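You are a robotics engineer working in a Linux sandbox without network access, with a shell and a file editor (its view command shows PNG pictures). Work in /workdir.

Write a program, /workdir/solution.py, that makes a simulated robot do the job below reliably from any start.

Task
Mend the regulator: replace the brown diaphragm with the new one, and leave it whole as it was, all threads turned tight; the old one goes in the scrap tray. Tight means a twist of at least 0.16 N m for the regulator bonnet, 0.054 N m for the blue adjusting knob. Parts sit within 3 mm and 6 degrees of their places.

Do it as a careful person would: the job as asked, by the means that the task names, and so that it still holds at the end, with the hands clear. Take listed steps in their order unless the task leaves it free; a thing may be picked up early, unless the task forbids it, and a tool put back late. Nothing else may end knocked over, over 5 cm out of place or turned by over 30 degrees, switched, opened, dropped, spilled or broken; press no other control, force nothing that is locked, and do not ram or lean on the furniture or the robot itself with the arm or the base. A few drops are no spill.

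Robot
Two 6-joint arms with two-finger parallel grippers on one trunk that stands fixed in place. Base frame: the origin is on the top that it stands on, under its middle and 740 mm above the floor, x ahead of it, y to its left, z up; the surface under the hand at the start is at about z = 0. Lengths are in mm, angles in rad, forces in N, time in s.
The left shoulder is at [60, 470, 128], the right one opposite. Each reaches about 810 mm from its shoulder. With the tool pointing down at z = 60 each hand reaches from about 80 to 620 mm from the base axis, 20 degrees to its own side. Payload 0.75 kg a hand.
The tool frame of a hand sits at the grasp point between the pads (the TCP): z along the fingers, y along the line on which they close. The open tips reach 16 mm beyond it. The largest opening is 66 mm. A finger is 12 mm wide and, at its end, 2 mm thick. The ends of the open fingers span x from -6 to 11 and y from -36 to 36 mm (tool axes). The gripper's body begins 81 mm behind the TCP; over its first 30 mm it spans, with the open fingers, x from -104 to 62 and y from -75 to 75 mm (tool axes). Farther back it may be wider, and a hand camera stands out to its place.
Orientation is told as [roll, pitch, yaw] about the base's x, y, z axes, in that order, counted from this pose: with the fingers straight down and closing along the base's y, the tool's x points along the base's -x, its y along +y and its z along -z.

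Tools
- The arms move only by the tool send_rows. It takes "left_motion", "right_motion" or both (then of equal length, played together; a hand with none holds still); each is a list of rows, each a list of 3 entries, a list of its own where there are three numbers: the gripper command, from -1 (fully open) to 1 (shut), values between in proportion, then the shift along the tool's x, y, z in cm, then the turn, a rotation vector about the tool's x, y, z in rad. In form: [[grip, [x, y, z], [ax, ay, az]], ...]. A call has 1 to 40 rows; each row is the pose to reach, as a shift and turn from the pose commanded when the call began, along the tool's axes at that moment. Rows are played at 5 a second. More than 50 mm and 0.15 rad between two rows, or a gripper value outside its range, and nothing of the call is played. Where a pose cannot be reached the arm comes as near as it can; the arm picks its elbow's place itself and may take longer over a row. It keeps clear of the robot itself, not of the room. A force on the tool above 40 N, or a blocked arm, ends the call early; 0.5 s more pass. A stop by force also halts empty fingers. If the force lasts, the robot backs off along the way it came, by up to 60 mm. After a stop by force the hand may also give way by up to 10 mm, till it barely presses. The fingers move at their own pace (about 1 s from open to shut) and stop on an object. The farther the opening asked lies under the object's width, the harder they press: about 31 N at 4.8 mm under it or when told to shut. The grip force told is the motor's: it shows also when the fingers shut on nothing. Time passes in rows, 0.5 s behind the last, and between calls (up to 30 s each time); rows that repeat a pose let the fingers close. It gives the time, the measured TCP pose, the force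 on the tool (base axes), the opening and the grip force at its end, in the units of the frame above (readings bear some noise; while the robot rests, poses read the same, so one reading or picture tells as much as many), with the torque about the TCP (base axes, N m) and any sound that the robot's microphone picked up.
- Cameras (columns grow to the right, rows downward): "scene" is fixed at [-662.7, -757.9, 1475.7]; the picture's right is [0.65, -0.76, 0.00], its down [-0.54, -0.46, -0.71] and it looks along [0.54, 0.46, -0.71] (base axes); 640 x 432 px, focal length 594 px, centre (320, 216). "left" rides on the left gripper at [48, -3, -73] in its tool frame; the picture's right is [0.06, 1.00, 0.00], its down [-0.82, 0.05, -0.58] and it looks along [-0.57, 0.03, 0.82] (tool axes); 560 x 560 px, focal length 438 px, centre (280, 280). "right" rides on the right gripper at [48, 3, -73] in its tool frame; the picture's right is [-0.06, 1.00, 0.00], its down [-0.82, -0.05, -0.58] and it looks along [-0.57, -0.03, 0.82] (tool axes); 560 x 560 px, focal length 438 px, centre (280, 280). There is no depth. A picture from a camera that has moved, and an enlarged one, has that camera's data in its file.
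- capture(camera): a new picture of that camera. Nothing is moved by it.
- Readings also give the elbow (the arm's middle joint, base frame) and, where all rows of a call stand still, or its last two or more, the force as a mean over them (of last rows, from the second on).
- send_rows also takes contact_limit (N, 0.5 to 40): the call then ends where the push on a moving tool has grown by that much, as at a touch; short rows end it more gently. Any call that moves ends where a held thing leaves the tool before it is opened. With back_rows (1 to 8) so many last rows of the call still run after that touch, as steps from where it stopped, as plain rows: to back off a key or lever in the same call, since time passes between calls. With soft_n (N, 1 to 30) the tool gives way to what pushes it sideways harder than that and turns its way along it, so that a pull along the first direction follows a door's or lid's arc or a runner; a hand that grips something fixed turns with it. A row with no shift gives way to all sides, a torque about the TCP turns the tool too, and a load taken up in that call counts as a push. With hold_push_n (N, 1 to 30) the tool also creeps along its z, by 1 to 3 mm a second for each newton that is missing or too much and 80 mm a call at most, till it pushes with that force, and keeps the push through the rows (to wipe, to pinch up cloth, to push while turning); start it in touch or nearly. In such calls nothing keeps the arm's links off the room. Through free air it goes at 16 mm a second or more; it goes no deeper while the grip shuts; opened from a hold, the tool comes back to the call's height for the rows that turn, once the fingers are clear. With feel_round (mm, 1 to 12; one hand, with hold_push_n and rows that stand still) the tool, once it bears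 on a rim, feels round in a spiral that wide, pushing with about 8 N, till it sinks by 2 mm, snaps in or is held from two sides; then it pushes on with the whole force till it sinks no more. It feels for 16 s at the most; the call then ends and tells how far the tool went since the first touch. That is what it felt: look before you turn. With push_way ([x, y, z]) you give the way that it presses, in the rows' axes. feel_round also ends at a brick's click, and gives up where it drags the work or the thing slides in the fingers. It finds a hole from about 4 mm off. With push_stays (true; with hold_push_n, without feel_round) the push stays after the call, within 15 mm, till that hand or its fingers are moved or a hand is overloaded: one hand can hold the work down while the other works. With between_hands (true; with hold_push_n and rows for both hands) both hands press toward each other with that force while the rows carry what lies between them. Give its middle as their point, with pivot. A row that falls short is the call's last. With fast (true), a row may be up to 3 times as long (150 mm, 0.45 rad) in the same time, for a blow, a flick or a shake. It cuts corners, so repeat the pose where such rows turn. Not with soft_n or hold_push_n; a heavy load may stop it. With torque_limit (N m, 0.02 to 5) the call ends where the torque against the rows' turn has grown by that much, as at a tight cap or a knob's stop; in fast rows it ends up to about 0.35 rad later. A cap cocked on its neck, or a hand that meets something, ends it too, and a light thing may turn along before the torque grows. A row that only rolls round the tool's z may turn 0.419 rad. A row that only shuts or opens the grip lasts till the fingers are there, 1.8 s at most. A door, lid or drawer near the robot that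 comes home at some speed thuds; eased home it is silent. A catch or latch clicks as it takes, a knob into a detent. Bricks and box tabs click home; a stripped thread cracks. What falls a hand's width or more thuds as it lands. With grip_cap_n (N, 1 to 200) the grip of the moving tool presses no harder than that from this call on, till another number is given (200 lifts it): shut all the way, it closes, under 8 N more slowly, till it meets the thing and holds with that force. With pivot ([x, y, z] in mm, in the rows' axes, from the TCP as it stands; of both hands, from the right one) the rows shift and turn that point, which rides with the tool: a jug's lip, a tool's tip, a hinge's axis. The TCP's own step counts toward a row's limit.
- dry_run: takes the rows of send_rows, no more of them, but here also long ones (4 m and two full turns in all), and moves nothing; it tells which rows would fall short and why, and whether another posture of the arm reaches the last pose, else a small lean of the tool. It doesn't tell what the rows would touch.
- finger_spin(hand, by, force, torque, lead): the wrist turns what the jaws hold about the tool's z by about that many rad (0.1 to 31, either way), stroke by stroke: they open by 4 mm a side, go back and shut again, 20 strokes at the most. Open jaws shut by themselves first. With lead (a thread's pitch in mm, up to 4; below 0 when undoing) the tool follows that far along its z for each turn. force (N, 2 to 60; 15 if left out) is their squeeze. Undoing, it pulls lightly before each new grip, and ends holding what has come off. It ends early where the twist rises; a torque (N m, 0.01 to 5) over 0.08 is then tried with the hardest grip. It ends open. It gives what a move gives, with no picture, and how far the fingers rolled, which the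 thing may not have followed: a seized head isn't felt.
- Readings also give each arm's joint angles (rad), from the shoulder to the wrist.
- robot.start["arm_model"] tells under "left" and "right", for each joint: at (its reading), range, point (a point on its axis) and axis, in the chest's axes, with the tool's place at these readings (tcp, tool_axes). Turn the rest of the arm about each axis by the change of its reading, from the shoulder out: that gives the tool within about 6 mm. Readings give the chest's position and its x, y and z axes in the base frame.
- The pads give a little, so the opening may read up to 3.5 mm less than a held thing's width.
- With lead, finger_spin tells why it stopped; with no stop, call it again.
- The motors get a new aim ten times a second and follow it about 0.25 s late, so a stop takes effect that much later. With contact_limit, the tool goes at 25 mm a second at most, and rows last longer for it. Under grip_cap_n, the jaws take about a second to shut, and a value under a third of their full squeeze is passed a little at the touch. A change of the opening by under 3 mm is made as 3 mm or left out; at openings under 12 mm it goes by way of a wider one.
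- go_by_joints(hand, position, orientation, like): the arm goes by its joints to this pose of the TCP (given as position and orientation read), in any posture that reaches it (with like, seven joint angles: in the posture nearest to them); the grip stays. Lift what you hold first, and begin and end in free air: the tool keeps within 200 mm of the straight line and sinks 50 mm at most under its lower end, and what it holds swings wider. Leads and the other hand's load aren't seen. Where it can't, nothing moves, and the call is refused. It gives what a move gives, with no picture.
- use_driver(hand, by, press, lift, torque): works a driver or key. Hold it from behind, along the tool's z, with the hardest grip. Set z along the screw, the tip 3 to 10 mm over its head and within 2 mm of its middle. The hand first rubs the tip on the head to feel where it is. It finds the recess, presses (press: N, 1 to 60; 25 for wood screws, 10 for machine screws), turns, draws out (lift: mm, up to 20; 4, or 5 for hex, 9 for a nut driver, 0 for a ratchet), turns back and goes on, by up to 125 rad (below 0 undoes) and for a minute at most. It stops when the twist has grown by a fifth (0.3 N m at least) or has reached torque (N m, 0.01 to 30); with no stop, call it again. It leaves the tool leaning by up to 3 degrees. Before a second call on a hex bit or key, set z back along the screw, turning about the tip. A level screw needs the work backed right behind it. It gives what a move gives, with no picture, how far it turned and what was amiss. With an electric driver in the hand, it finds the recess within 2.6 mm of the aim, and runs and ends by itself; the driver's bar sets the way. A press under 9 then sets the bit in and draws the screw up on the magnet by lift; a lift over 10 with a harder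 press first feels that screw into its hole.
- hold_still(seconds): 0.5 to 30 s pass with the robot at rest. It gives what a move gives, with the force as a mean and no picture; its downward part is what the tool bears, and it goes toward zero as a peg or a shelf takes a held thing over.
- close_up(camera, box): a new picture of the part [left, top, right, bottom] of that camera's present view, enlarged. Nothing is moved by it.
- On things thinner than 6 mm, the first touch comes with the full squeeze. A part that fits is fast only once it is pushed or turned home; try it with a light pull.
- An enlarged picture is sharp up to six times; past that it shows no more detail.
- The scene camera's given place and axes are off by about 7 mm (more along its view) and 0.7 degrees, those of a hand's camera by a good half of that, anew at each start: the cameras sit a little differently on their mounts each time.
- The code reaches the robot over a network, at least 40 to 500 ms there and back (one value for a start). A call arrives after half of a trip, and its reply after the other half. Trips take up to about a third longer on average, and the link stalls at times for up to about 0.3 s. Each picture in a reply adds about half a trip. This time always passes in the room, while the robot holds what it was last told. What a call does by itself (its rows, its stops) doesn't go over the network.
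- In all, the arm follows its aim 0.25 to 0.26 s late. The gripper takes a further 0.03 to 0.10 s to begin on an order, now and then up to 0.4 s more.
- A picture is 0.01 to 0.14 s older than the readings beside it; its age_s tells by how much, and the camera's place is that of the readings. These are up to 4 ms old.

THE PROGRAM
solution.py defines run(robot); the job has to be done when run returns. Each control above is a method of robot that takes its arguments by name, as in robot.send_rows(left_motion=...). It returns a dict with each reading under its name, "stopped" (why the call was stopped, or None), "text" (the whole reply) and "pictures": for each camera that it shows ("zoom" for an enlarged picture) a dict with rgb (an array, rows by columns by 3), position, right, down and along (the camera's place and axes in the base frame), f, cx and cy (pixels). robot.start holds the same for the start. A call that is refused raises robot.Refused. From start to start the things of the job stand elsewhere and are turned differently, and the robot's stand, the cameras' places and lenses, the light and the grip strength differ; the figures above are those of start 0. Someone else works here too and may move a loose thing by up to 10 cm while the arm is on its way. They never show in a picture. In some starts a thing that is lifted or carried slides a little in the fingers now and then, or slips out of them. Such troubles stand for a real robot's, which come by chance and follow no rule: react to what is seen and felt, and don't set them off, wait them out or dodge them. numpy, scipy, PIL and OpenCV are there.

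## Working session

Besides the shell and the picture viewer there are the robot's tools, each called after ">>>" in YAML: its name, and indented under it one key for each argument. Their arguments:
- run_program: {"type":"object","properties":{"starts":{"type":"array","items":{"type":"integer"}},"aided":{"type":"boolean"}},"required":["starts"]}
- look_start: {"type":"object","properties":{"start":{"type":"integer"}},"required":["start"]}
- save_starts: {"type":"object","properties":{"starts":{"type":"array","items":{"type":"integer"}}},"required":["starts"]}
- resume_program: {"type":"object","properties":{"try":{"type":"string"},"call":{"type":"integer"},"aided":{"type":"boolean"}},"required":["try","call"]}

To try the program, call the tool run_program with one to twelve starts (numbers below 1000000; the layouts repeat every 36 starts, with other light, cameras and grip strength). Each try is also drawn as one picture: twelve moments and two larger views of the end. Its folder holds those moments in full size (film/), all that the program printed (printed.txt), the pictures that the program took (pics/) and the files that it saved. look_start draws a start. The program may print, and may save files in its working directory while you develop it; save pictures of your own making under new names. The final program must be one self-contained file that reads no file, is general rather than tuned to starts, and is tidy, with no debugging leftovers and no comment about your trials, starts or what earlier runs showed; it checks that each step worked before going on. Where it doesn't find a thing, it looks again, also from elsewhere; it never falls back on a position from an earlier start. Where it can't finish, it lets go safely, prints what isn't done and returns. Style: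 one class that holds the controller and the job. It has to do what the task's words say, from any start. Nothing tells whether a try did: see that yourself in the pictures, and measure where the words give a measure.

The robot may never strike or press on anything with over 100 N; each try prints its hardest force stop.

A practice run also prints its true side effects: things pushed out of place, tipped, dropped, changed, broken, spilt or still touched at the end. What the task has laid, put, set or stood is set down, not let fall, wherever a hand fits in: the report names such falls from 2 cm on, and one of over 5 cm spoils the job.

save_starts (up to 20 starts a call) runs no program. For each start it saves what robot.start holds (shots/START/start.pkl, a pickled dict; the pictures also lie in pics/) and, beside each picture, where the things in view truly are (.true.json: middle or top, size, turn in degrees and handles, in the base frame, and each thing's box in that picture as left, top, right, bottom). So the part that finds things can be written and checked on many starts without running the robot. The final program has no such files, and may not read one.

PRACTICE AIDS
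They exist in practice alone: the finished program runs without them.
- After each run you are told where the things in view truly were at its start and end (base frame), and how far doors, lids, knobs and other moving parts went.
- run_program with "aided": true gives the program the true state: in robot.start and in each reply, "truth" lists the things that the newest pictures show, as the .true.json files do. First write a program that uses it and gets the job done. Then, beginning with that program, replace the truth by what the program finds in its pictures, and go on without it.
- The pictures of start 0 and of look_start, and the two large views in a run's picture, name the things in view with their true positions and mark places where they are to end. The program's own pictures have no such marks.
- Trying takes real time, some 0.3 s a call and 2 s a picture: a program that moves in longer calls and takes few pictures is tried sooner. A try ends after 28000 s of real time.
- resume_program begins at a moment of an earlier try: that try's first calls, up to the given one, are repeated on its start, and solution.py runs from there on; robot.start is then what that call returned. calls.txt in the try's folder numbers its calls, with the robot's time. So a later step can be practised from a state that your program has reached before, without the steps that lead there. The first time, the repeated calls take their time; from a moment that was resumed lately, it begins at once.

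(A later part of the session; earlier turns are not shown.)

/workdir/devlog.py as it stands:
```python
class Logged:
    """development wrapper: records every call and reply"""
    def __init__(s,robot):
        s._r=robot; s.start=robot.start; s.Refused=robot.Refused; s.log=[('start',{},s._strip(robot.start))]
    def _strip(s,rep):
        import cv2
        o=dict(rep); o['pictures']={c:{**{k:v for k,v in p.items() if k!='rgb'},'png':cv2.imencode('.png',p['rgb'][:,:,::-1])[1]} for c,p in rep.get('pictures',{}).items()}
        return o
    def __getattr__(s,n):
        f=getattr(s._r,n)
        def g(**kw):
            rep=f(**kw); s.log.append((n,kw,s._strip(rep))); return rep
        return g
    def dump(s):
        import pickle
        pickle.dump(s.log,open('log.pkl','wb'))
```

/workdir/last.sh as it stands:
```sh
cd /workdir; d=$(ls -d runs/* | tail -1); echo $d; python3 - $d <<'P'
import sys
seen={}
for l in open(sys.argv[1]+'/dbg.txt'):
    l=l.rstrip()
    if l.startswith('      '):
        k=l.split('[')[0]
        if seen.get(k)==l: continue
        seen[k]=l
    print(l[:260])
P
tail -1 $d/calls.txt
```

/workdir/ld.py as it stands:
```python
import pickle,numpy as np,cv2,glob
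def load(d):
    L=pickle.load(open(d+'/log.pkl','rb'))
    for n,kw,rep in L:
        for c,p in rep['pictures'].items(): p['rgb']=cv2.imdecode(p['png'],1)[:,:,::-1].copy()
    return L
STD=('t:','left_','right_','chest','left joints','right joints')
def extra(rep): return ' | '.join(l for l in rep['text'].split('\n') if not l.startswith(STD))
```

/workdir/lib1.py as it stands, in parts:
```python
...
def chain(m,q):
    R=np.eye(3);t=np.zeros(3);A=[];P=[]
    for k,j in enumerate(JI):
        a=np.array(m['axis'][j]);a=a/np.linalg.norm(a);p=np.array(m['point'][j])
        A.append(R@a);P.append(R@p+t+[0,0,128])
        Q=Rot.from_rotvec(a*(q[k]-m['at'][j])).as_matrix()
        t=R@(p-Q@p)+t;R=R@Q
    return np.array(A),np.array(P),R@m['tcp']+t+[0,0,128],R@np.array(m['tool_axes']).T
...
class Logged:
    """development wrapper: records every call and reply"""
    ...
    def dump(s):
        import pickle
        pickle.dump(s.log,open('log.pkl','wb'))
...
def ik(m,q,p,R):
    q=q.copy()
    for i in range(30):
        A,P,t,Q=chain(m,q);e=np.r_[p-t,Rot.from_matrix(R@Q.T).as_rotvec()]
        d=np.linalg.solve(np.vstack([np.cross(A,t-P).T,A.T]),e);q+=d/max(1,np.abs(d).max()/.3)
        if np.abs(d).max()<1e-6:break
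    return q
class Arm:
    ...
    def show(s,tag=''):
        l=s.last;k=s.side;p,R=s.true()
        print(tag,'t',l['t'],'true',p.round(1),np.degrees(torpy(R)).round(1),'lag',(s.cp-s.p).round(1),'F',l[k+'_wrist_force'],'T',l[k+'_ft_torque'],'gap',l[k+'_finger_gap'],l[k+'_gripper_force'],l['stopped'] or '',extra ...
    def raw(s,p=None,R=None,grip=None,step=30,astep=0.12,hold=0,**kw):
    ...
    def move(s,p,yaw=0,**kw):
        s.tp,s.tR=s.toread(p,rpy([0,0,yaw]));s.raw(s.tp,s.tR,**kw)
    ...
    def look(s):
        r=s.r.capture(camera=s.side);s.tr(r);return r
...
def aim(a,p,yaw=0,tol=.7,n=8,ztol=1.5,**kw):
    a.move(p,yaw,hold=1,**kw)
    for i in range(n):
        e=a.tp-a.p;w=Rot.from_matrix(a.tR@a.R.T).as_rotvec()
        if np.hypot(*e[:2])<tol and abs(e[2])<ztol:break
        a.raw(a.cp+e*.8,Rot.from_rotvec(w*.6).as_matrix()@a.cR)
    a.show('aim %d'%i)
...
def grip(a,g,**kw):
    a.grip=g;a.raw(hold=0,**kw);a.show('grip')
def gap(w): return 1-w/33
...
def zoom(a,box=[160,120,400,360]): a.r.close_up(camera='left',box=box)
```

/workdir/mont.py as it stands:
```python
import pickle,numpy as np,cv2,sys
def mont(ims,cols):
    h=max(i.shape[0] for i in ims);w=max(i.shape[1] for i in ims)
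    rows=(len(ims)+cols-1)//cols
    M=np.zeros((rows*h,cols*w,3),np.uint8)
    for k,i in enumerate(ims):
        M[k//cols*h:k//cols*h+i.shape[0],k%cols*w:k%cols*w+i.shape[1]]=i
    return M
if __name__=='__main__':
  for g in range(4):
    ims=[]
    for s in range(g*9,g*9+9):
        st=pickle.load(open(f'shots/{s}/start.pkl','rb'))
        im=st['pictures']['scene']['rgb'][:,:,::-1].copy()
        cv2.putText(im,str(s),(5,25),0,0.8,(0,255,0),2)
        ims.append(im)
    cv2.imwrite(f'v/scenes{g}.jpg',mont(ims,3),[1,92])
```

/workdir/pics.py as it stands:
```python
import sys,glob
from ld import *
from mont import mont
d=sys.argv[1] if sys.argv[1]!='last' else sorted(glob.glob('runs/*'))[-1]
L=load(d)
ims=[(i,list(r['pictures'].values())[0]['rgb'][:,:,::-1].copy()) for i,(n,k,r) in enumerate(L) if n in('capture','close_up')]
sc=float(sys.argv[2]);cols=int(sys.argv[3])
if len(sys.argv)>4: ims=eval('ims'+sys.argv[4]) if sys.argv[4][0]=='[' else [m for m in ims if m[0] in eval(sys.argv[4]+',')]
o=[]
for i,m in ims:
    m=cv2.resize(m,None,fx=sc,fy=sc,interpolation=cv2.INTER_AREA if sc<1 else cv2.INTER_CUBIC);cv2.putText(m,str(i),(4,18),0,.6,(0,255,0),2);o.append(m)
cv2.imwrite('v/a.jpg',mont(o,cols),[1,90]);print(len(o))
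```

```bash
cd /workdir; cat solution.py | tail -n 90; cat trk.py; cat runs/013_start8/dbg.txt | tail -n 60
```

```text
    def true(s):
        return chain(s.m,ik(s.m,s.q,s.p,s.R)+s.dq)[2:]
    def toread(s,p,R): return chain(s.m,ik(s.m,s.q,np.array(p,float),R)-s.dq)[2:]
    def show(s,tag=''):
        l=s.last;k=s.side;p,R=s.true()
        print(tag,'t',l['t'],'true',p.round(1),np.degrees(torpy(R)).round(1),'lag',(s.cp-s.p).round(1),'F',l[k+'_wrist_force'],'T',l[k+'_ft_torque'],'gap',l[k+'_finger_gap'],l[k+'_gripper_force'],l['stopped'] or '',extra(l))
    def raw(s,p=None,R=None,grip=None,step=30,astep=0.12,hold=0,**kw):
        p=s.cp if p is None else np.array(p,float); R=s.cR if R is None else R
        if grip is not None: s.grip=grip
        d=s.cR.T@(p-s.cp); w=Rot.from_matrix(s.cR.T@R).as_rotvec()
        n=int(max(1,np.ceil(np.linalg.norm(d)/step),np.ceil(np.linalg.norm(w)/astep)))
        rows=[[s.grip,list(map(float,d*min(1,(i+1)/n)/10)),list(map(float,w*min(1,(i+1)/n)))] for i in range(n+hold)]
        s.last=s.r.send_rows(**{s.side+'_motion':rows},**kw)
        s.cp,s.cR=p,R
        if s.last['stopped']: s.sync()
    def move(s,p,yaw=0,**kw):
        s.tp,s.tR=s.toread(p,rpy([0,0,yaw]));s.raw(s.tp,s.tR,**kw)
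    def settle(s,n=4,tol=.5,gain=1,verbose=False):
        for i in range(n):
            e=s.tp-s.p;w=Rot.from_matrix(s.tR@s.R.T).as_rotvec()
            if np.linalg.norm(e)<tol:break
            s.raw(s.cp+e*gain,Rot.from_rotvec(w*gain).as_matrix()@s.cR,hold=1)
            if verbose: s.show('  settle')
    def call(s,name,**kw):
        s.last=getattr(s.r,name)(**kw);s.sync();s.show(name);s.grip=max(-1,1-s.last[s.side+'_finger_gap']/33) if s.last[s.side+'_gripper_force']<3 else 1.
    def look(s):
        r=s.r.capture(camera=s.side);s.tr(r);return r
    def tr(s,r=None):
        for t in (r or s.last).get('truth',[]):
            if any(k in t['name'] for k in('diaph','bonnet','knob','spring','button')) : print('     ',t['name'],t['centre'],t['size'],'yaw',t['yaw'],'tilt',t['tilt'],t['foot_top_z'])
MODEL= {'at': [0.47403, -0.20263, 0.0, 1.54497, -0.0007, 1.81357, 0.47264], 'range': [[-3.05433, 3.05433], [-1.81514, 1.22173], [0.0, 0.0], [0.03491, 3.10669], [-3.05433, 3.05433], [-1.8326, 2.19911], [-3.05433, 3.05433]], 'point': [[60.0, 470.0, -48.0], [60.0, 470.0, 0.0], [60.0, 470.0, 0.0], [58.2, 470.9, 305.9], [231.5, 382.0, 351.2], [318.2, 337.6, 373.8], [316.9, 338.3, 269.1]], 'axis': [[0.0, 0.0, -1.0], [0.4564, 0.8898, 0.0], [0.0, 0.0, 0.0], [0.4564, 0.8898, 0.0], [-0.8666, 0.4446, -0.2265], [0.4563, 0.8898, 0.0007], [0.0124, -0.0071, 0.9999]], 'slides': [False, False, False, False, False, False, False], 'tcp': [315.8, 339.0, 174.1], 'tool_axes': [[-0.9999, 0.0003, 0.0116], [0.0003, 1.0, 0.0071], [-0.0116, 0.0071, -0.9999]]}
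def aim(a,p,yaw=0,tol=.7,n=8,ztol=1.5,**kw):
    a.move(p,yaw,hold=1,**kw)
    for i in range(n):
        e=a.tp-a.p;w=Rot.from_matrix(a.tR@a.R.T).as_rotvec()
        if np.hypot(*e[:2])<tol and abs(e[2])<ztol:break
        a.raw(a.cp+e*.8,Rot.from_rotvec(w*.6).as_matrix()@a.cR)
    a.show('aim %d'%i)
def roll(a,ang,dz=0,step=.4,**kw):
    n=int(np.ceil(abs(ang)/step));rows=[[a.grip,[0,0,dz*(i+1)/n/10],[0,0,ang*(i+1)/n]] for i in range(n)]
    q=a.q[5]
    a.last=a.r.send_rows(**{a.side+'_motion':rows},**kw)
    a.cp=a.cp+a.cR[:,2]*dz;a.cR=a.cR@Rot.from_rotvec([0,0,ang]).as_matrix()
    if a.last['stopped']:a.sync()
    a.show('roll %.2f'%(a.q[5]-q))
def grip(a,g,**kw):
    a.grip=g;a.raw(hold=0,**kw);a.show('grip')
def gap(w): return 1-w/33
_f=open('dbg.txt','w')
import builtins
def print(*a): builtins.print(*a,file=_f,flush=True)
def tru(a,name):
    r=a.r.capture(camera='scene')
    for t in r['truth']:
        if t['name']==name and 'centre' in t: return np.array(t['centre'])
def zoom(a,box=[160,120,400,360]): a.r.close_up(camera='left',box=box)
def run(robot):
    robot=Logged(robot)
    a=Arm(robot,[1.28,0.13,0.32,-2.77,-0.77,0.53])
    try:
        a.grip=gap(44)
        aim(a,[300,270,128]);a.look()
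        aim(a,[300,270,86],step=10);a.look()
        grip(a,1,grip_cap_n=12);a.look()
        aim(a,[300,270,100],step=6,n=2);a.look()
        aim(a,[300,270,125],step=10,n=2);a.look()
        a.move([200,330,125]);a.look()
        aim(a,[200,330,35]);a.look()
        aim(a,[200,330,25],step=4,n=2);a.look()
        grip(a,gap(44));a.look()
        a.move([200,330,75],step=15);a.look()
        a.move([200,330,125],step=15);a.look()
        a.grip=gap(34)
        aim(a,[300,270,110]);a.look();zoom(a,[160,40,400,280])
        aim(a,[300,270,80],step=10);a.look()
        grip(a,1,grip_cap_n=15);a.look()
        aim(a,[300,270,95],step=6,n=2);a.look()
        a.move([300,270,125]);a.look();zoom(a,[160,40,400,280])
        a.move([300,120,125]);a.move([214,51,100]);a.look()
        aim(a,[214,51,30],n=1);a.look()
        grip(a,gap(34));a.look()
        a.move([214,51,110]);a.look()
        aim(a,[332,93,70],n=1);a.look()
        aim(a,[332,93,45],n=4);a.look();zoom(a,[160,40,400,280])
        aim(a,[332,93,23],step=8);a.look()
        grip(a,1,grip_cap_n=15);a.look()
        a.move([332,93,110]);a.look()
        aim(a,[300,270,110]);a.look()
        aim(a,[300,270,90]);a.look();zoom(a)
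    finally: robot.dump()
from ld import *
from scipy.optimize import least_squares
from scipy.ndimage import map_coordinates
from scipy.spatial.transform import Rotation as Rot
R0=np.diag([-1.,1,-1])
def rpy(o): return Rot.from_euler('xyz',o).as_matrix()@R0
def ortho(M):
    u,s,v=np.linalg.svd(M);return u@v
def camR(p): return ortho(np.c_[p['right'],p['down'],p['along']])
def proj(X,c,R,p):
    q=(X-c)@R; return q[...,:2]/q[...,2:]*p['f']+[p['cx']-.5,p['cy']-.5]
G0=dict(gx=62.1,gy=52.1,gz=52,gr=21.5,px=40,py=45,pz=12,pb=2,tx=12,ty=68,tz=3,kr=19.5)
def model(G,c,knob=True):
    """points, tangents, outward dirs, kind"""
    P=[];T=[];K=[];O=[]
    a=np.linspace(0,2*np.pi,48,endpoint=False);e=np.c_[np.cos(a),np.sin(a),0*a];t=np.c_[-np.sin(a),np.cos(a),0*a]
    for s in(-1,1):
        P.append(e*G['gr']+[G['gx'],s*G['gy'],G['gz']]);T.append(t);O.append(e);K+=[0]*48
    def edge(mid,along,out,half,ztop,bev,kind,n):
        mid=np.array(mid,float);along=np.array(along,float);out=np.array(out,float)
        facing=(c0-mid)@out>0
        q=mid-out*bev+[0,0,bev if facing else ztop-bev]
        v=q-c;nrm=np.cross(v,along);nrm/=np.linalg.norm(nrm)
        if nrm@out<0:nrm=-nrm
        u=np.linspace(-half,half,n)[:,None]
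        P.append(q+nrm*bev+u*along);T.append(np.tile(along,(n,1)));O.append(np.tile(out,(n,1)));K.extend([kind]*n)
    c0=c
    for s in(-1,1):
        edge([s*G['px'],0,0],[0,1,0],[s,0,0],39,G['pz'],G['pb'],1,24)
        for r in(-1,1):
            edge([r*26,s*G['py'],0],[1,0,0],[0,s,0],9,G['pz'],G['pb'],1,7)
            edge([r*G['tx'],s*58,0],[0,1,0],[r,0,0],7,G['tz'],0,2,6)
        edge([0,s*G['ty'],0],[1,0,0],[0,s,0],9,G['tz'],0,2,7)
    if knob:
        P.append(e*G['kr']+[0,0,149]);T.append(t);O.append(e);K+=[3]*48
    return np.vstack(P),np.vstack(T),np.vstack(O),np.array(K)
CYL=[(0,0,31,12,70),(0,0,26,70,80),(0,0,21,80,116),(0,0,22,128,148.5),(62,52,25.5,32,48),(62,-52,25.5,32,48)]
def hidden(P,c,K):
    h=np.zeros(len(P),bool)
    for x,y,r,z0,z1 in CYL:
        for z in np.linspace(z0,z1,8):
            t=(z-c[2])/(P[:,2]-c[2]);q=c+(P-c)*t[:,None]
            h|=(t<1)&(np.hypot(q[:,0]-x,q[:,1]-y)<r)&~((K==3))
    for z in(33,40,47):
        t=(z-c[2])/(P[:,2]-c[2]);q=c+(P-c)*t[:,None]
        h|=(t<1)&(np.abs(q[:,0])<np.where(q[:,1]<-60,15,9))&(q[:,1]>-112)&(q[:,1]<52)
        for s in(-1,1): h|=(t<1)&(np.abs(q[:,0]*.643-s*q[:,1]*.766)<7)&(q[:,0]>0)&(q[:,0]<62)
    return h
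def fingermask(p):
    m=np.zeros((560,560),np.uint8)
    cv2.fillPoly(m,[np.array([[0,235],[160,170],[165,250],[40,560],[0,560]]),np.array([[560,250],[400,185],[390,260],[500,560],[560,560]])],1)
    return m>0
def measure(p,c,R,G,reach,knob=True):
    P,T,O,K=model(G,c,knob)
    u=proj(P,c,R,p);t=proj(P+T*.1,c,R,p)-u;t/=np.linalg.norm(t,axis=1)[:,None];n=np.c_[t[:,1],-t[:,0]]
    n*=np.sign(((proj(P+O*.1,c,R,p)-u)*n).sum(1))[:,None]
    ok=~hidden(P,c,K)&(u>4).all(1)&(u<555).all(1)
    ui=np.clip(u,0,559).astype(int);ok&=~fingermask(p)[ui[:,1],ui[:,0]]
    if 'ch' not in p:
        im=p['rgb'].astype(np.float32)
        p['ch']=[im[...,2]/255,-np.log(im.mean(2)+20),(im[...,2]-im[...,0])/(im.sum(2)+30)+np.log(im[...,2]+20)*.5]
    s=np.arange(-reach-1,reach+1.01,.5);S=np.zeros((len(P),len(s)))
    for k,ch in((0,0),(1,1),(2,1),(3,2)):
        i=K==k
        for w in(-1,0,1):
            q=u[i,None]+n[i,None]*s[None,:,None]+t[i,None]*w
            S[i]+=map_coordinates(p['ch'][ch],[q[...,1],q[...,0]],order=1,mode='nearest')/3
    g=(S[:,:-2]-S[:,2:]);s=s[1:-1]
    j=np.clip(g.argmax(1),1,len(s)-2);r=np.arange(len(P));a,b,d=g[r,j-1],g[r,j],g[r,j+1]
    off=s[j]+.5*np.clip((a-d)/(2*(a-2*b+d)-1e-9),-1,1)
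    ok&=(b>np.where(K==3,.03,.08))&(np.abs(off)<reach)
    return ok,u+n*off[:,None],n,K
def fit(p,c,R,G,reaches,knob=True):
    for reach in reaches:
        ok,m,n,K=measure(p,c,R,G,reach,knob);P=model(G,c,knob)[0]
        def res(x):
            return np.r_[((proj(P[ok],c+x[:3],Rot.from_rotvec(x[3:]/200).as_matrix()@R,p)-m[ok])*n[ok]).sum(1),x/20]
        s=least_squares(res,np.zeros(6),loss='cauchy',f_scale=max(.4,reach/5))
        c=c+s.x[:3];R=Rot.from_rotvec(s.x[3:]/200).as_matrix()@R
    r=s.fun[:-6]
    return c,R,int((np.abs(r)<.7).sum()),int(ok.sum()),np.median(np.abs(r))
def draw(p,c,R,G,knob=True,z=2):
    im=cv2.resize(p['rgb'][:,:,::-1],None,fx=z,fy=z,interpolation=cv2.INTER_CUBIC)
    P,T,O,K=model(G,c,knob);u=(proj(P,c,R,p)+.5)*z-.5;h=hidden(P,c,K)
    for q in u[~h]: cv2.circle(im,(int(round(q[0])),int(round(q[1]))),1,(0,0,255),-1)
    return im
      new diaphragm [332.0, 93.0, 9.0] [44.0, 44.0, 18.0] yaw -124.0 tilt 0 [0.0, 18.0]
      regulator bonnet [206.0, 198.0, 32.0] [59.0, 59.0, 64.0] yaw 97.0 tilt 0 [0.0, 64.0]
      blue adjusting knob [206.0, 198.0, 80.0] [42.0, 42.0, 40.0] yaw 98.0 tilt 0 [60.0, 100.0]
      brown diaphragm [300.0, 269.0, 66.0] [44.0, 44.0, 18.0] yaw -90.0 tilt 0 [57.0, 75.0]
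aim 1 t 232.8 true [299.9 269.8  95.1] [0.3 0.4 0.1] lag [ 1.5 -0.7  6.5] F [0.7, 0.6, -9.4] T [-0.26, -0.19, 0.05] gap 13.8 13.5  
      new diaphragm [332.0, 93.0, 9.0] [44.0, 44.0, 18.0] yaw -124.0 tilt 0 [0.0, 18.0]
      regulator bonnet [206.0, 198.0, 32.0] [59.0, 59.0, 64.0] yaw 97.0 tilt 0 [0.0, 64.0]
      blue adjusting knob [206.0, 198.0, 80.0] [42.0, 42.0, 40.0] yaw 98.0 tilt 0 [60.0, 100.0]
      brown diaphragm [300.0, 269.0, 82.0] [44.0, 44.0, 18.0] yaw -90.0 tilt 0 [73.0, 91.0]
      new diaphragm [332.0, 93.0, 9.0] [44.0, 44.0, 18.0] yaw -124.0 tilt 0 [0.0, 18.0]
      regulator bonnet [206.0, 198.0, 32.0] [59.0, 59.0, 64.0] yaw 97.0 tilt 0 [0.0, 64.0]
      blue adjusting knob [206.0, 198.0, 80.0] [42.0, 42.0, 40.0] yaw 98.0 tilt 0 [60.0, 100.0]
      brown diaphragm [299.0, 270.0, 106.0] [44.0, 44.0, 18.0] yaw -90.0 tilt 1 [97.0, 116.0]
      new diaphragm [332.0, 93.0, 9.0] [44.0, 44.0, 18.0] yaw -124.0 tilt 0 [0.0, 18.0]
      regulator bonnet [206.0, 198.0, 32.0] [59.0, 59.0, 64.0] yaw 97.0 tilt 0 [0.0, 64.0]
      blue adjusting knob [206.0, 198.0, 80.0] [42.0, 42.0, 40.0] yaw 98.0 tilt 0 [60.0, 100.0]
      brown diaphragm [216.0, 53.0, 85.0] [44.0, 44.0, 18.0] yaw -85.0 tilt 1 [75.0, 94.0]
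aim 0 t 241.3 true [215.   51.1  30.2] [-0.1 -0.5  0.1] lag [-2.8  2.  -4.4] F [0.5, -2.4, 3.3] T [0.29, 0.1, -0.03] gap 13.8 13.5  
      new diaphragm [332.0, 93.0, 9.0] [44.0, 44.0, 18.0] yaw -124.0 tilt 0 [0.0, 18.0]
      regulator bonnet [206.0, 198.0, 32.0] [59.0, 59.0, 64.0] yaw 97.0 tilt 0 [0.0, 64.0]
      blue adjusting knob [206.0, 198.0, 80.0] [42.0, 42.0, 40.0] yaw 98.0 tilt 0 [60.0, 100.0]
      brown diaphragm [217.0, 50.0, 15.0] [44.0, 44.0, 18.0] yaw -85.0 tilt 0 [6.0, 24.0]
grip t 243.0 true [214.3  51.4  28.8] [-0.1 -0.4  0.1] lag [-2.1  1.7 -3. ] F [1.2, -4.5, 4.2] T [0.3, 0.04, -0.01] gap 33.9 0.0  
      new diaphragm [332.0, 93.0, 9.0] [44.0, 44.0, 18.0] yaw -124.0 tilt 0 [0.0, 18.0]
      regulator bonnet [206.0, 198.0, 32.0] [59.0, 59.0, 64.0] yaw 97.0 tilt 0 [0.0, 64.0]
      blue adjusting knob [206.0, 198.0, 80.0] [42.0, 42.0, 40.0] yaw 98.0 tilt 0 [60.0, 100.0]
      brown diaphragm [216.0, 51.0, 13.0] [44.0, 44.0, 18.0] yaw -84.0 tilt 0 [4.0, 22.0]
      new diaphragm [332.0, 93.0, 9.0] [44.0, 44.0, 18.0] yaw -124.0 tilt 0 [0.0, 18.0]
      regulator bonnet [206.0, 198.0, 32.0] [59.0, 59.0, 64.0] yaw 97.0 tilt 0 [0.0, 64.0]
      blue adjusting knob [206.0, 198.0, 80.0] [42.0, 42.0, 40.0] yaw 98.0 tilt 0 [60.0, 100.0]
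      brown diaphragm [216.0, 51.0, 13.0] [44.0, 44.0, 18.0] yaw -84.0 tilt 0 [4.0, 22.0]
aim 0 t 248.1 true [331.5  93.3  70.6] [ 0.1 -0.  -0.2] lag [ 1.6 -2.  -1.1] F [-6.6, 9.5, 1.1] T [0.3, 0.1, -0.03] gap 33.9 0.1  
      new diaphragm [332.0, 93.0, 9.0] [44.0, 44.0, 18.0] yaw -124.0 tilt 0 [0.0, 18.0]
      regulator bonnet [206.0, 198.0, 32.0] [59.0, 59.0, 64.0] yaw 97.0 tilt 0 [0.0, 64.0]
      blue adjusting knob [206.0, 198.0, 80.0] [42.0, 42.0, 40.0] yaw 98.0 tilt 0 [60.0, 100.0]
      brown diaphragm [216.0, 51.0, 13.0] [44.0, 44.0, 18.0] yaw -84.0 tilt 0 [4.0, 22.0]
aim 3 t 253.9 true [331.3  93.4  41.9] [0.2 0.4 0.2] lag [-0.8 -1.5  2.8] F [0.7, -0.9, -0.3] T [0.2, 0.15, -0.04] gap 33.9 0.0  
      new diaphragm [332.0, 93.0, 9.0] [44.0, 44.0, 18.0] yaw -124.0 tilt 0 [0.0, 18.0]
      regulator bonnet [206.0, 198.0, 32.0] [59.0, 59.0, 64.0] yaw 97.0 tilt 0 [0.0, 64.0]
      blue adjusting knob [206.0, 198.0, 80.0] [42.0, 42.0, 40.0] yaw 98.0 tilt 0 [60.0, 100.0]
      brown diaphragm [216.0, 51.0, 13.0] [44.0, 44.0, 18.0] yaw -84.0 tilt 0 [4.0, 22.0]
aim 5 t 261.3 true [332.1  93.4  23.1] [ 0.2  0.2 -0.1] lag [ 0.7 -2.5  0.2] F [-7.6, 10.3, 1.2] T [0.08, 0.11, -0.01] gap 33.9 0.1  
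      new diaphragm [332.0, 93.0, 9.0] [44.0, 44.0, 18.0] yaw -124.0 tilt 0 [0.0, 18.0]
      regulator bonnet [206.0, 198.0, 32.0] [59.0, 59.0, 64.0] yaw 97.0 tilt 0 [0.0, 64.0]
      blue adjusting knob [206.0, 198.0, 80.0] [42.0, 42.0, 40.0] yaw 98.0 tilt 0 [60.0, 100.0]
grip t 263.5 true [334.1  92.5  24.3] [ 0.1 -0.  -0.1] lag [-1.3 -1.7 -0.9] F [-6.2, 7.6, 1.0] T [0.13, -0.03, -0.03] gap 13.8 13.6  
      new diaphragm [333.0, 93.0, 9.0] [44.0, 44.0, 18.0] yaw -124.0 tilt 0 [0.0, 18.0]
      regulator bonnet [206.0, 198.0, 32.0] [59.0, 59.0, 64.0] yaw 97.0 tilt 0 [0.0, 64.0]
      blue adjusting knob [206.0, 198.0, 80.0] [42.0, 42.0, 40.0] yaw 98.0 tilt 0 [60.0, 100.0]
      new diaphragm [331.0, 97.0, 81.0] [44.0, 44.0, 18.0] yaw -124.0 tilt 2 [71.0, 91.0]
      regulator bonnet [206.0, 198.0, 32.0] [59.0, 59.0, 64.0] yaw 97.0 tilt 0 [0.0, 64.0]
      blue adjusting knob [206.0, 198.0, 80.0] [42.0, 42.0, 40.0] yaw 98.0 tilt 0 [60.0, 100.0]
aim 7 t 275.8 true [299.  270.3 110.2] [-0.   0.  -0.2] lag [0.2 1.8 1.9] F [1.2, -1.3, -2.0] T [-0.04, -0.02, 0.07] gap 13.8 13.3  
      new diaphragm [296.0, 270.0, 95.0] [44.0, 44.0, 18.0] yaw -124.0 tilt 0 [86.0, 104.0]
      regulator bonnet [206.0, 198.0, 32.0] [59.0, 59.0, 64.0] yaw 97.0 tilt 0 [0.0, 64.0]
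      blue adjusting knob [206.0, 198.0, 80.0] [42.0, 42.0, 40.0] yaw 98.0 tilt 0 [60.0, 100.0]
aim 1 t 278.4 true [299.7 269.6  91.1] [-0.2 -0.3 -0.1] lag [-1.6  2.3 -5.2] F [-0.1, -0.7, 5.2] T [0.2, 0.27, -0.01] gap 13.8 13.9  
      new diaphragm [297.0, 269.0, 76.0] [44.0, 44.0, 18.0] yaw -124.0 tilt 0 [67.0, 85.0]
      regulator bonnet [206.0, 198.0, 32.0] [59.0, 59.0, 64.0] yaw 97.0 tilt 0 [0.0, 64.0]
      blue adjusting knob [206.0, 198.0, 80.0] [42.0, 42.0, 40.0] yaw 98.0 tilt 0 [60.0, 100.0]
```

```bash
cd /workdir; python3 pics.py runs/013_start8 0.6 5; ls runs/013_start8 runs/013_start8/film; cat shots/8/pics/000_scene.true.json | head -c 2500
```

```text
31
runs/013_start8:
calls.txt
dbg.txt
film
film.png
log.pkl
pics
printed.txt
solution.py

runs/013_start8/film:
00_133s.png
01_140s.png
02_156s.png
03_166s.png
04_176s.png
05_185s.png
06_207s.png
07_219s.png
08_231s.png
09_243s.png
10_270s.png
11_279s.png
{"time_s": 0.0, "things": [{"name": "new diaphragm", "centre": [332.0, 93.0, 9.0], "size": [44.0, 44.0, 18.0], "yaw": -124.0, "tilt": 0, "foot_top_z": [0.0, 18.0], "box": [383, 285, 405, 303]}, {"name": "regulator bonnet", "centre": [300.0, 270.0, 84.0], "size": [59.0, 59.0, 64.0], "yaw": -90.0, "tilt": 0, "foot_top_z": [52.0, 116.0], "box": [317, 206, 345, 241]}, {"name": "blue adjusting knob", "centre": [300.0, 270.0, 129.0], "size": [42.0, 42.0, 40.0], "yaw": -90.0, "tilt": 0, "foot_top_z": [109.0, 149.0], "box": [322, 191, 342, 210]}, {"name": "scrap tray", "top": [214.0, 51.0, 4.0], "size": [104.0, 94.0], "yaw": -91.0}, {"name": "leaflet", "centre": [545.0, 211.0, 133.0], "size": [420.0, 193.0, 265.0], "yaw": -101.0, "tilt": 0, "foot_top_z": [0.0, 265.0], "box": [357, 69, 543, 299]}, {"name": "red hose plug", "centre": [418.0, -410.0, 9.0], "size":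 [20.0, 17.0, 56.0], "yaw": -90.0, "tilt": 90, "foot_top_z": [0.0, 17.0]}, {"name": "red hose", "centre": [325.0, -337.0, 5.0], "corners": [[300.0, -289.0, 4.0], [307.0, -392.0, 4.0], [388.0, -410.0, 9.0], [388.0, -265.0, 9.0]], "top_z": 9.0, "box": [533, 413, 557, 432]}, {"name": "red hose plug", "centre": [418.0, -265.0, 9.0], "size": [20.0, 17.0, 56.0], "yaw": -90.0, "tilt": 90, "foot_top_z": [0.0, 17.0], "box": [553, 395, 580, 418]}, {"name": "scrap tray", "centre": [214.0, 51.0, 15.0], "size": [110.0, 100.0, 30.0], "yaw": -91.0, "tilt": 0, "foot_top_z": [0.0, 30.0], "box": [323, 297, 398, 366]}, {"name": "blue hose plug", "centre": [418.0, -205.0, 9.0], "size": [20.0, 17.0, 56.0], "yaw": -90.0, "tilt": 90, "foot_top_z": [0.0, 17.0], "box": [525, 370, 552, 391]}, {"name": "hose chart", "centre": [680.0, -500.0, 148.0], "size": [420.0, 103.0, 296.0], "yaw": -90.0, "tilt": 0, "foot_top_z": [0.0, 296.0]}]}
```

View /workdir/v/a.jpg

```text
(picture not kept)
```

```bash
cd /workdir; cat devlog.py > /dev/null; cat lib1.py > solution.py; cat >> solution.py <<'E'
def run(robot):
    robot=Logged(robot)
    a=Arm(robot,[1.28,0.13,0.32,-2.77,-0.77,0.53])
    try:
        for dx in (300,301,302,303,305):
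            aim(a,[dx,270,90]);a.look()
            for z in (84,80,76,72):
                a.raw(a.cp+[0,0,-4],step=2);a.show('down');
            a.look();zoom(a)
            a.raw(a.cp+[0,0,18],step=5);a.show('up')
        aim(a,[303,270,90]);a.look()
        a.raw(a.cp+[0,0,-14],step=2);a.show('down');a.look()
        grip(a,gap(34));a.look()
        a.move([300,270,110]);a.look();zoom(a,[160,40,400,280])
    finally: robot.dump()
E
```

```text
(no output)
```

>>> resume_program:
  try: "013_start8"
  call: 230
  aided: true

```text
start 8: the program ran to its end; ended at 361 s after 83 calls; force stops 0; side effects: none; picture: runs/014_start8/film.png
truly, at the start (base frame, mm): new diaphragm middle [332.0, 93.0, 9.0], turned -124.0 degrees; regulator bonnet middle [300.0, 270.0, 84.0], turned -90.0 degrees; blue adjusting knob middle [300.0, 270.0, 129.0], turned -90.0 degrees; scrap tray top [214.0, 51.0, 4.0], turned -91.0 degrees; leaflet middle [545.0, 211.0, 133.0], turned -101.0 degrees; red hose plug middle [418.0, -410.0, 9.0], turned -90.0 degrees; red hose middle [325.0, -337.0, 5.0]; red hose plug middle [418.0, -265.0, 9.0], turned -90.0 degrees; scrap tray middle [214.0, 51.0, 15.0], turned -91.0 degrees; blue hose plug middle [418.0, -205.0, 9.0], turned -90.0 degrees; hose chart middle [680.0, -500.0, 148.0], turned -90.0 degrees
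truly, at the end (base frame, mm): new diaphragm middle [302.0, 265.0, 70.0], turned -130.0 degrees; green spring middle [201.0, 329.0, 16.0], turned -90.0 degrees; spring button middle [201.0, 329.0, 36.0], turned -90.0 degrees; regulator bonnet middle [206.0, 198.0, 32.0], turned 97.0 degrees; blue adjusting knob middle [206.0, 198.0, 80.0], turned 98.0 degrees; brown diaphragm middle [217.0, 51.0, 13.0], turned -90.0 degrees; scrap tray top [214.0, 51.0, 4.0], turned -91.0 degrees; leaflet middle [545.0, 211.0, 133.0], turned -101.0 degrees; scrap tray middle [214.0, 51.0, 15.0], turned -91.0 degrees; red hose plug middle [418.0, -410.0, 9.0], turned -90.0 degrees; red hose middle [325.0, -337.0, 5.0]; red hose plug middle [418.0, -265.0, 9.0], turned -90.0 degrees; blue hose plug middle [418.0, -205.0, 9.0], turned -90.0 degrees; hose chart middle [680.0, -500.0, 148.0], turned -90.0 degrees
```

```bash
cd /workdir; bash last.sh
```

```text
runs/014_start8
aim 0 t 280.4 true [299.9 270.3  88.9] [ 0.  -0.   0.2] lag [ 0.1 -0.3  1.1] F [-0.7, -0.3, 2.4] T [0.02, 0.0, 0.01] gap 13.8 13.7
      new diaphragm [297.0, 270.0, 74.0] [44.0, 44.0, 18.0] yaw -124.0 tilt 0 [65.0, 83.0]
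      green spring [201.0, 329.0, 16.0] [26.0, 26.0, 32.0] yaw -90.0 tilt 0 [0.0, 32.0]
      spring button [201.0, 329.0, 36.0] [26.0, 26.0, 20.0] yaw -90.0 tilt 0 [26.0, 46.0]
      regulator bonnet [206.0, 198.0, 32.0] [59.0, 59.0, 64.0] yaw 97.0 tilt 0 [0.0, 64.0]
      blue adjusting knob [206.0, 198.0, 80.0] [42.0, 42.0, 40.0] yaw 98.0 tilt 0 [60.0, 100.0]
      brown diaphragm [217.0, 51.0, 13.0] [44.0, 44.0, 18.0] yaw -90.0 tilt 0 [4.0, 22.0]
down t 282.0 true [299.8 270.5  86.2] [ 0.  -0.   0.1] lag [ 0.2 -0.5 -0.2] F [0.0, -1.5, 7.9] T [0.29, 0.29, -0.04] gap 13.8 13.5
down t 283.2 true [301.1 270.4  84.9] [-0.3 -0.3  0.4] lag [-1.2 -0.4 -2.9] F [1.8, -1.7, 9.6] T [0.21, 0.28, -0.04] gap 14.1 13.9
down t 284.4 true [302.3 270.3  83.6] [-0.6 -0.5  0.4] lag [-2.5 -0.4 -5.6] F [0.0, 0.7, 18.4] T [0.23, 0.31, -0.02] gap 14.1 13.9
down t 285.5 true [302.9 270.3  81.6] [-0.8 -0.9  0.4] lag [-3.1 -0.4 -7.5] F [-0.8, 2.4, 20.8] T [0.21, 0.35, 0.0] gap 14.1 13.4
      new diaphragm [299.0, 270.0, 69.0] [44.0, 44.0, 18.0] yaw -124.0 tilt 8 [56.0, 82.0]
up t 287.9 true [297.8 273.2  84. ] [0.7 0.9 0.4] lag [ 2.2 -3.1  8. ] F [-2.0, 1.2, -6.1] T [-0.22, -0.21, 0.04] gap 14.1 13.5
aim 7 t 296.3 true [300.9 269.9  91.3] [-0.3 -0.2 -0.1] lag [-1.8 -1.3  3.5] F [7.1, -5.3, 1.4] T [0.07, 0.13, 0.01] gap 14.1 13.8
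      new diaphragm [297.0, 269.0, 79.0] [44.0, 44.0, 18.0] yaw -126.0 tilt 6 [67.0, 91.0]
down t 297.9 true [300.2 270.3  89. ] [-0.4 -0.4 -0.1] lag [-1.1 -1.7  1.8] F [5.1, -2.5, 1.8] T [0.18, 0.25, -0.04] gap 13.8 13.6
down t 299.0 true [299.6 270.6  86.2] [-0.5 -0.6 -0.2] lag [-0.6 -2.   0.7] F [4.5, -2.1, 3.2] T [0.17, 0.2, -0.04] gap 13.8 13.5
down t 300.2 true [299.9 270.3  84. ] [-0.7 -0.8 -0.2] lag [-0.9 -1.8 -1.1] F [1.5, -1.0, 4.8] T [0.18, 0.23, -0.02] gap 13.8 14.0
down t 301.4 true [299.9 270.2  82.5] [-0.9 -1.  -0.2] lag [-1.  -1.7 -3.6] F [0.1, 0.2, 13.0] T [0.2, 0.42, 0.0] gap 13.8 13.5
      new diaphragm [296.0, 270.0, 70.0] [44.0, 44.0, 18.0] yaw -126.0 tilt 6 [58.0, 82.0]
up t 303.8 true [296.  273.   86.3] [ 0.4  0.6 -0.1] lag [ 3.2 -4.3 10.5] F [-0.9, 0.3, -7.5] T [-0.21, -0.21, 0.0] gap 13.8 13.4
aim 7 t 312.8 true [302.6 269.3  89.8] [ 0.1  0.1 -0.1] lag [-0.8 -1.7  4.9] F [3.5, -2.1, -1.2] T [0.0, 0.08, 0.03] gap 13.8 13.7
      new diaphragm [298.0, 269.0, 78.0] [44.0, 44.0, 18.0] yaw -126.0 tilt 7 [65.0, 91.0]
down t 314.4 true [302.5 269.3  88.2] [-0.1 -0.1 -0.1] lag [-0.8 -1.7  2.5] F [5.6, -4.2, 2.4] T [0.13, 0.29, 0.0] gap 13.8 14.0
down t 315.6 true [303.2 268.7  86.8] [-0.4 -0.6 -0.1] lag [-1.5 -1.2 -0.1] F [1.7, -0.8, 4.1] T [0.15, 0.27, -0.01] gap 13.8 13.6
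down t 316.8 true [302.8 269.1  82.8] [-0.5 -0.6 -0.2] lag [-1.2 -1.6 -0. ] F [1.8, -0.1, 8.2] T [0.05, 0.32, 0.0] gap 13.8 13.9
down t 318.0 true [303.9 269.9  81.1] [-0.6 -0.8 -0.3] lag [-2.3 -2.5 -2.3] F [-0.4, 1.6, 11.7] T [0.03, 0.37, -0.01] gap 14.1 14.1
      new diaphragm [300.0, 270.0, 69.0] [44.0, 44.0, 18.0] yaw -127.0 tilt 7 [56.0, 82.0]
up t 320.4 true [299.1 273.   85.8] [ 0.7  0.6 -0.1] lag [ 2.7 -5.3 10.9] F [0.3, 0.1, -8.0] T [-0.15, -0.27, -0.05] gap 14.1 14.1
aim 3 t 324.7 true [303.3 270.1  89.2] [0.1 0.3 0.1] lag [ 2.2 -4.8  8.8] F [-4.6, 2.1, -5.2] T [-0.25, -0.14, 0.08] gap 14.1 14.2
      new diaphragm [299.0, 270.0, 77.0] [44.0, 44.0, 18.0] yaw -128.0 tilt 4 [67.0, 88.0]
down t 326.2 true [304.2 269.4  89.5] [-0.   0.1  0.1] lag [ 1.3 -4.1  4.5] F [-4.6, 3.1, 0.1] T [0.16, 0.33, 0.05] gap 14.1 14.0
down t 327.4 true [305.8 268.2  89.4] [-0.3 -0.3  0.1] lag [-0.4 -3.   0.6] F [-1.0, 2.2, 3.3] T [0.14, 0.31, -0.02] gap 14.1 13.1
down t 328.6 true [306.2 267.9  86.2] [-0.5 -0.6  0.1] lag [-0.9 -2.7 -0.2] F [1.8, -1.6, 5.2] T [0.16, 0.26, -0.01] gap 14.1 13.8
down t 329.8 true [306.3 267.8  83.7] [-0.5 -0.6  0.1] lag [-1.  -2.7 -1.7] F [0.8, -0.9, 7.7] T [0.21, 0.22, 0.02] gap 14.1 13.7
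      new diaphragm [302.0, 267.0, 72.0] [44.0, 44.0, 18.0] yaw -128.0 tilt 3 [62.0, 82.0]
up t 332.3 true [303.4 270.3  89.2] [0.5 0.6 0. ] lag [ 2.1 -4.9 10.8] F [0.8, -0.7, -8.2] T [-0.26, -0.16, 0.06] gap 13.8 14.1
aim 7 t 340.4 true [304.5 270.3  90. ] [ 0.1  0.1 -0.2] lag [ 3.2 -4.9 10.2] F [-1.3, 0.1, -7.1] T [-0.12, -0.06, 0.03] gap 13.8 13.6
      new diaphragm [300.0, 270.0, 78.0] [44.0, 44.0, 18.0] yaw -128.0 tilt 2 [68.0, 88.0]
down t 342.0 true [305.8 269.2  90.4] [-0.2 -0.3 -0.2] lag [ 1.8 -3.9  5.8] F [-0.2, 0.3, -0.2] T [0.12, 0.29, 0.04] gap 13.8 13.5
down t 343.2 true [308.3 267.3  90.5] [-0.6 -1.  -0.2] lag [-0.7 -2.1  1.8] F [2.0, -3.0, 4.1] T [0.14, 0.26, 0.02] gap 13.8 13.8
down t 344.4 true [308.9 266.8  88.8] [-1.  -1.3 -0.1] lag [-1.4 -1.6 -0.5] F [1.8, -0.9, 5.4] T [0.16, 0.25, 0.02] gap 13.8 13.8
down t 345.5 true [309.1 266.3  84.2] [-1.  -1.4 -0.2] lag [-1.7 -1.2  0.1] F [0.5, -0.1, 5.0] T [0.13, 0.23, -0.02] gap 13.8 14.1
      new diaphragm [305.0, 266.0, 72.0] [44.0, 44.0, 18.0] yaw -128.0 tilt 2 [62.0, 82.0]
up t 347.9 true [304.7 270.2  91.2] [ 0.1 -0.  -0.1] lag [ 3.  -4.8 11. ] F [-0.3, -0.4, -7.0] T [-0.23, -0.2, 0.05] gap 13.8 14.1
aim 4 t 353.5 true [302.6 270.2  89.8] [ 0.1  0.3 -0. ] lag [ 3.5 -5.1  4.9] F [-6.4, 5.4, -1.2] T [0.09, 0.3, 0.04] gap 13.8 14.4
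      new diaphragm [298.0, 270.0, 78.0] [44.0, 44.0, 18.0] yaw -128.0 tilt 2 [68.0, 88.0]
down t 356.2 true [306.7 266.1  82.6] [-0.7 -0.9 -0.2] lag [-0.9 -1.2 -1.8] F [2.0, -1.5, 13.9] T [0.21, 0.28, -0.05] gap 13.8 13.6
      new diaphragm [303.0, 266.0, 71.0] [44.0, 44.0, 18.0] yaw -128.0 tilt 1 [61.0, 80.0]
grip t 358.0 true [308.1 268.4  80.9] [-0.6 -0.7 -0.2] lag [-2.3 -3.5 -0.1] F [0.9, -0.2, 8.9] T [0.09, 0.26, -0.05] gap 33.6 0.1
      new diaphragm [304.0, 263.0, 71.0] [44.0, 44.0, 18.0] yaw -128.0 tilt 0 [62.0, 80.0]
      new diaphragm [302.0, 265.0, 70.0] [44.0, 44.0, 18.0] yaw -130.0 tilt 12 [55.0, 85.0]
313 360.3 s close_up
```

```bash
cd /workdir; cat lib1.py > solution.py; cat >> solution.py <<'E'
def run(robot):
    import pickle
    a=Arm(robot,[1.28,0.13,0.32,-2.77,-0.77,0.53])
    D=[]
    def cq(): return ik(a.m,a.q,a.cp,a.cR)
    def go(c,tag,hold=0):
        p,R=chain(a.m,c)[2:]
        a.raw(p,R,hold=hold)
        D.append((tag,a.last['t'],c.copy(),ik(a.m,a.q,a.p,a.R),a.q,a.last['left_wrist_force'],a.last['left_ft_torque']))
    a.move([300,270,130],hold=2)
    c0=cq();go(c0,'0')
    S=np.array([1,1,-1,1,1,1])
    for amp,step in((24,2),(24,6)):
        seq=list(range(0,amp+1,step))+list(range(amp,-amp-1,-step))+list(range(-amp,amp+1,step))
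        for v in seq: go(c0+S*v/1000,'tri%d'%step)
    for v in(-30,0,30,0):
        go(c0+S*v/1000,'step')
        for h in(0,0,0,5,10,20): go(c0+S*v/1000,'hold',h)
    pickle.dump(D,open('D.pkl','wb'))
E
```

```text
(no output)
```

>>> resume_program:
  try: "013_start8"
  call: 230

```text
start 8: the program ran to its end; ended at 422 s after 116 calls; force stops 0; side effects: reg diaphragm is still touched; picture: runs/015_start8/film.png
truly, at the start (base frame, mm): new diaphragm middle [332.0, 93.0, 9.0], turned -124.0 degrees; regulator bonnet middle [300.0, 270.0, 84.0], turned -90.0 degrees; blue adjusting knob middle [300.0, 270.0, 129.0], turned -90.0 degrees; scrap tray top [214.0, 51.0, 4.0], turned -91.0 degrees; leaflet middle [545.0, 211.0, 133.0], turned -101.0 degrees; red hose plug middle [418.0, -410.0, 9.0], turned -90.0 degrees; red hose middle [325.0, -337.0, 5.0]; red hose plug middle [418.0, -265.0, 9.0], turned -90.0 degrees; scrap tray middle [214.0, 51.0, 15.0], turned -91.0 degrees; blue hose plug middle [418.0, -205.0, 9.0], turned -90.0 degrees; hose chart middle [680.0, -500.0, 148.0], turned -90.0 degrees
truly, at the end (base frame, mm): new diaphragm middle [297.0, 272.0, 104.0], turned -124.0 degrees; green spring middle [201.0, 329.0, 16.0], turned -90.0 degrees; spring button middle [201.0, 329.0, 36.0], turned -90.0 degrees; regulator bonnet middle [206.0, 198.0, 32.0], turned 97.0 degrees; blue adjusting knob middle [206.0, 198.0, 80.0], turned 98.0 degrees; brown diaphragm middle [217.0, 51.0, 13.0], turned -90.0 degrees; scrap tray top [214.0, 51.0, 4.0], turned -91.0 degrees; leaflet middle [545.0, 211.0, 133.0], turned -101.0 degrees; scrap tray middle [214.0, 51.0, 15.0], turned -91.0 degrees; red hose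 plug middle [418.0, -410.0, 9.0], turned -90.0 degrees; red hose middle [325.0, -337.0, 5.0]; red hose plug middle [418.0, -265.0, 9.0], turned -90.0 degrees; blue hose plug middle [418.0, -205.0, 9.0], turned -90.0 degrees; hose chart middle [680.0, -500.0, 148.0], turned -90.0 degrees
```

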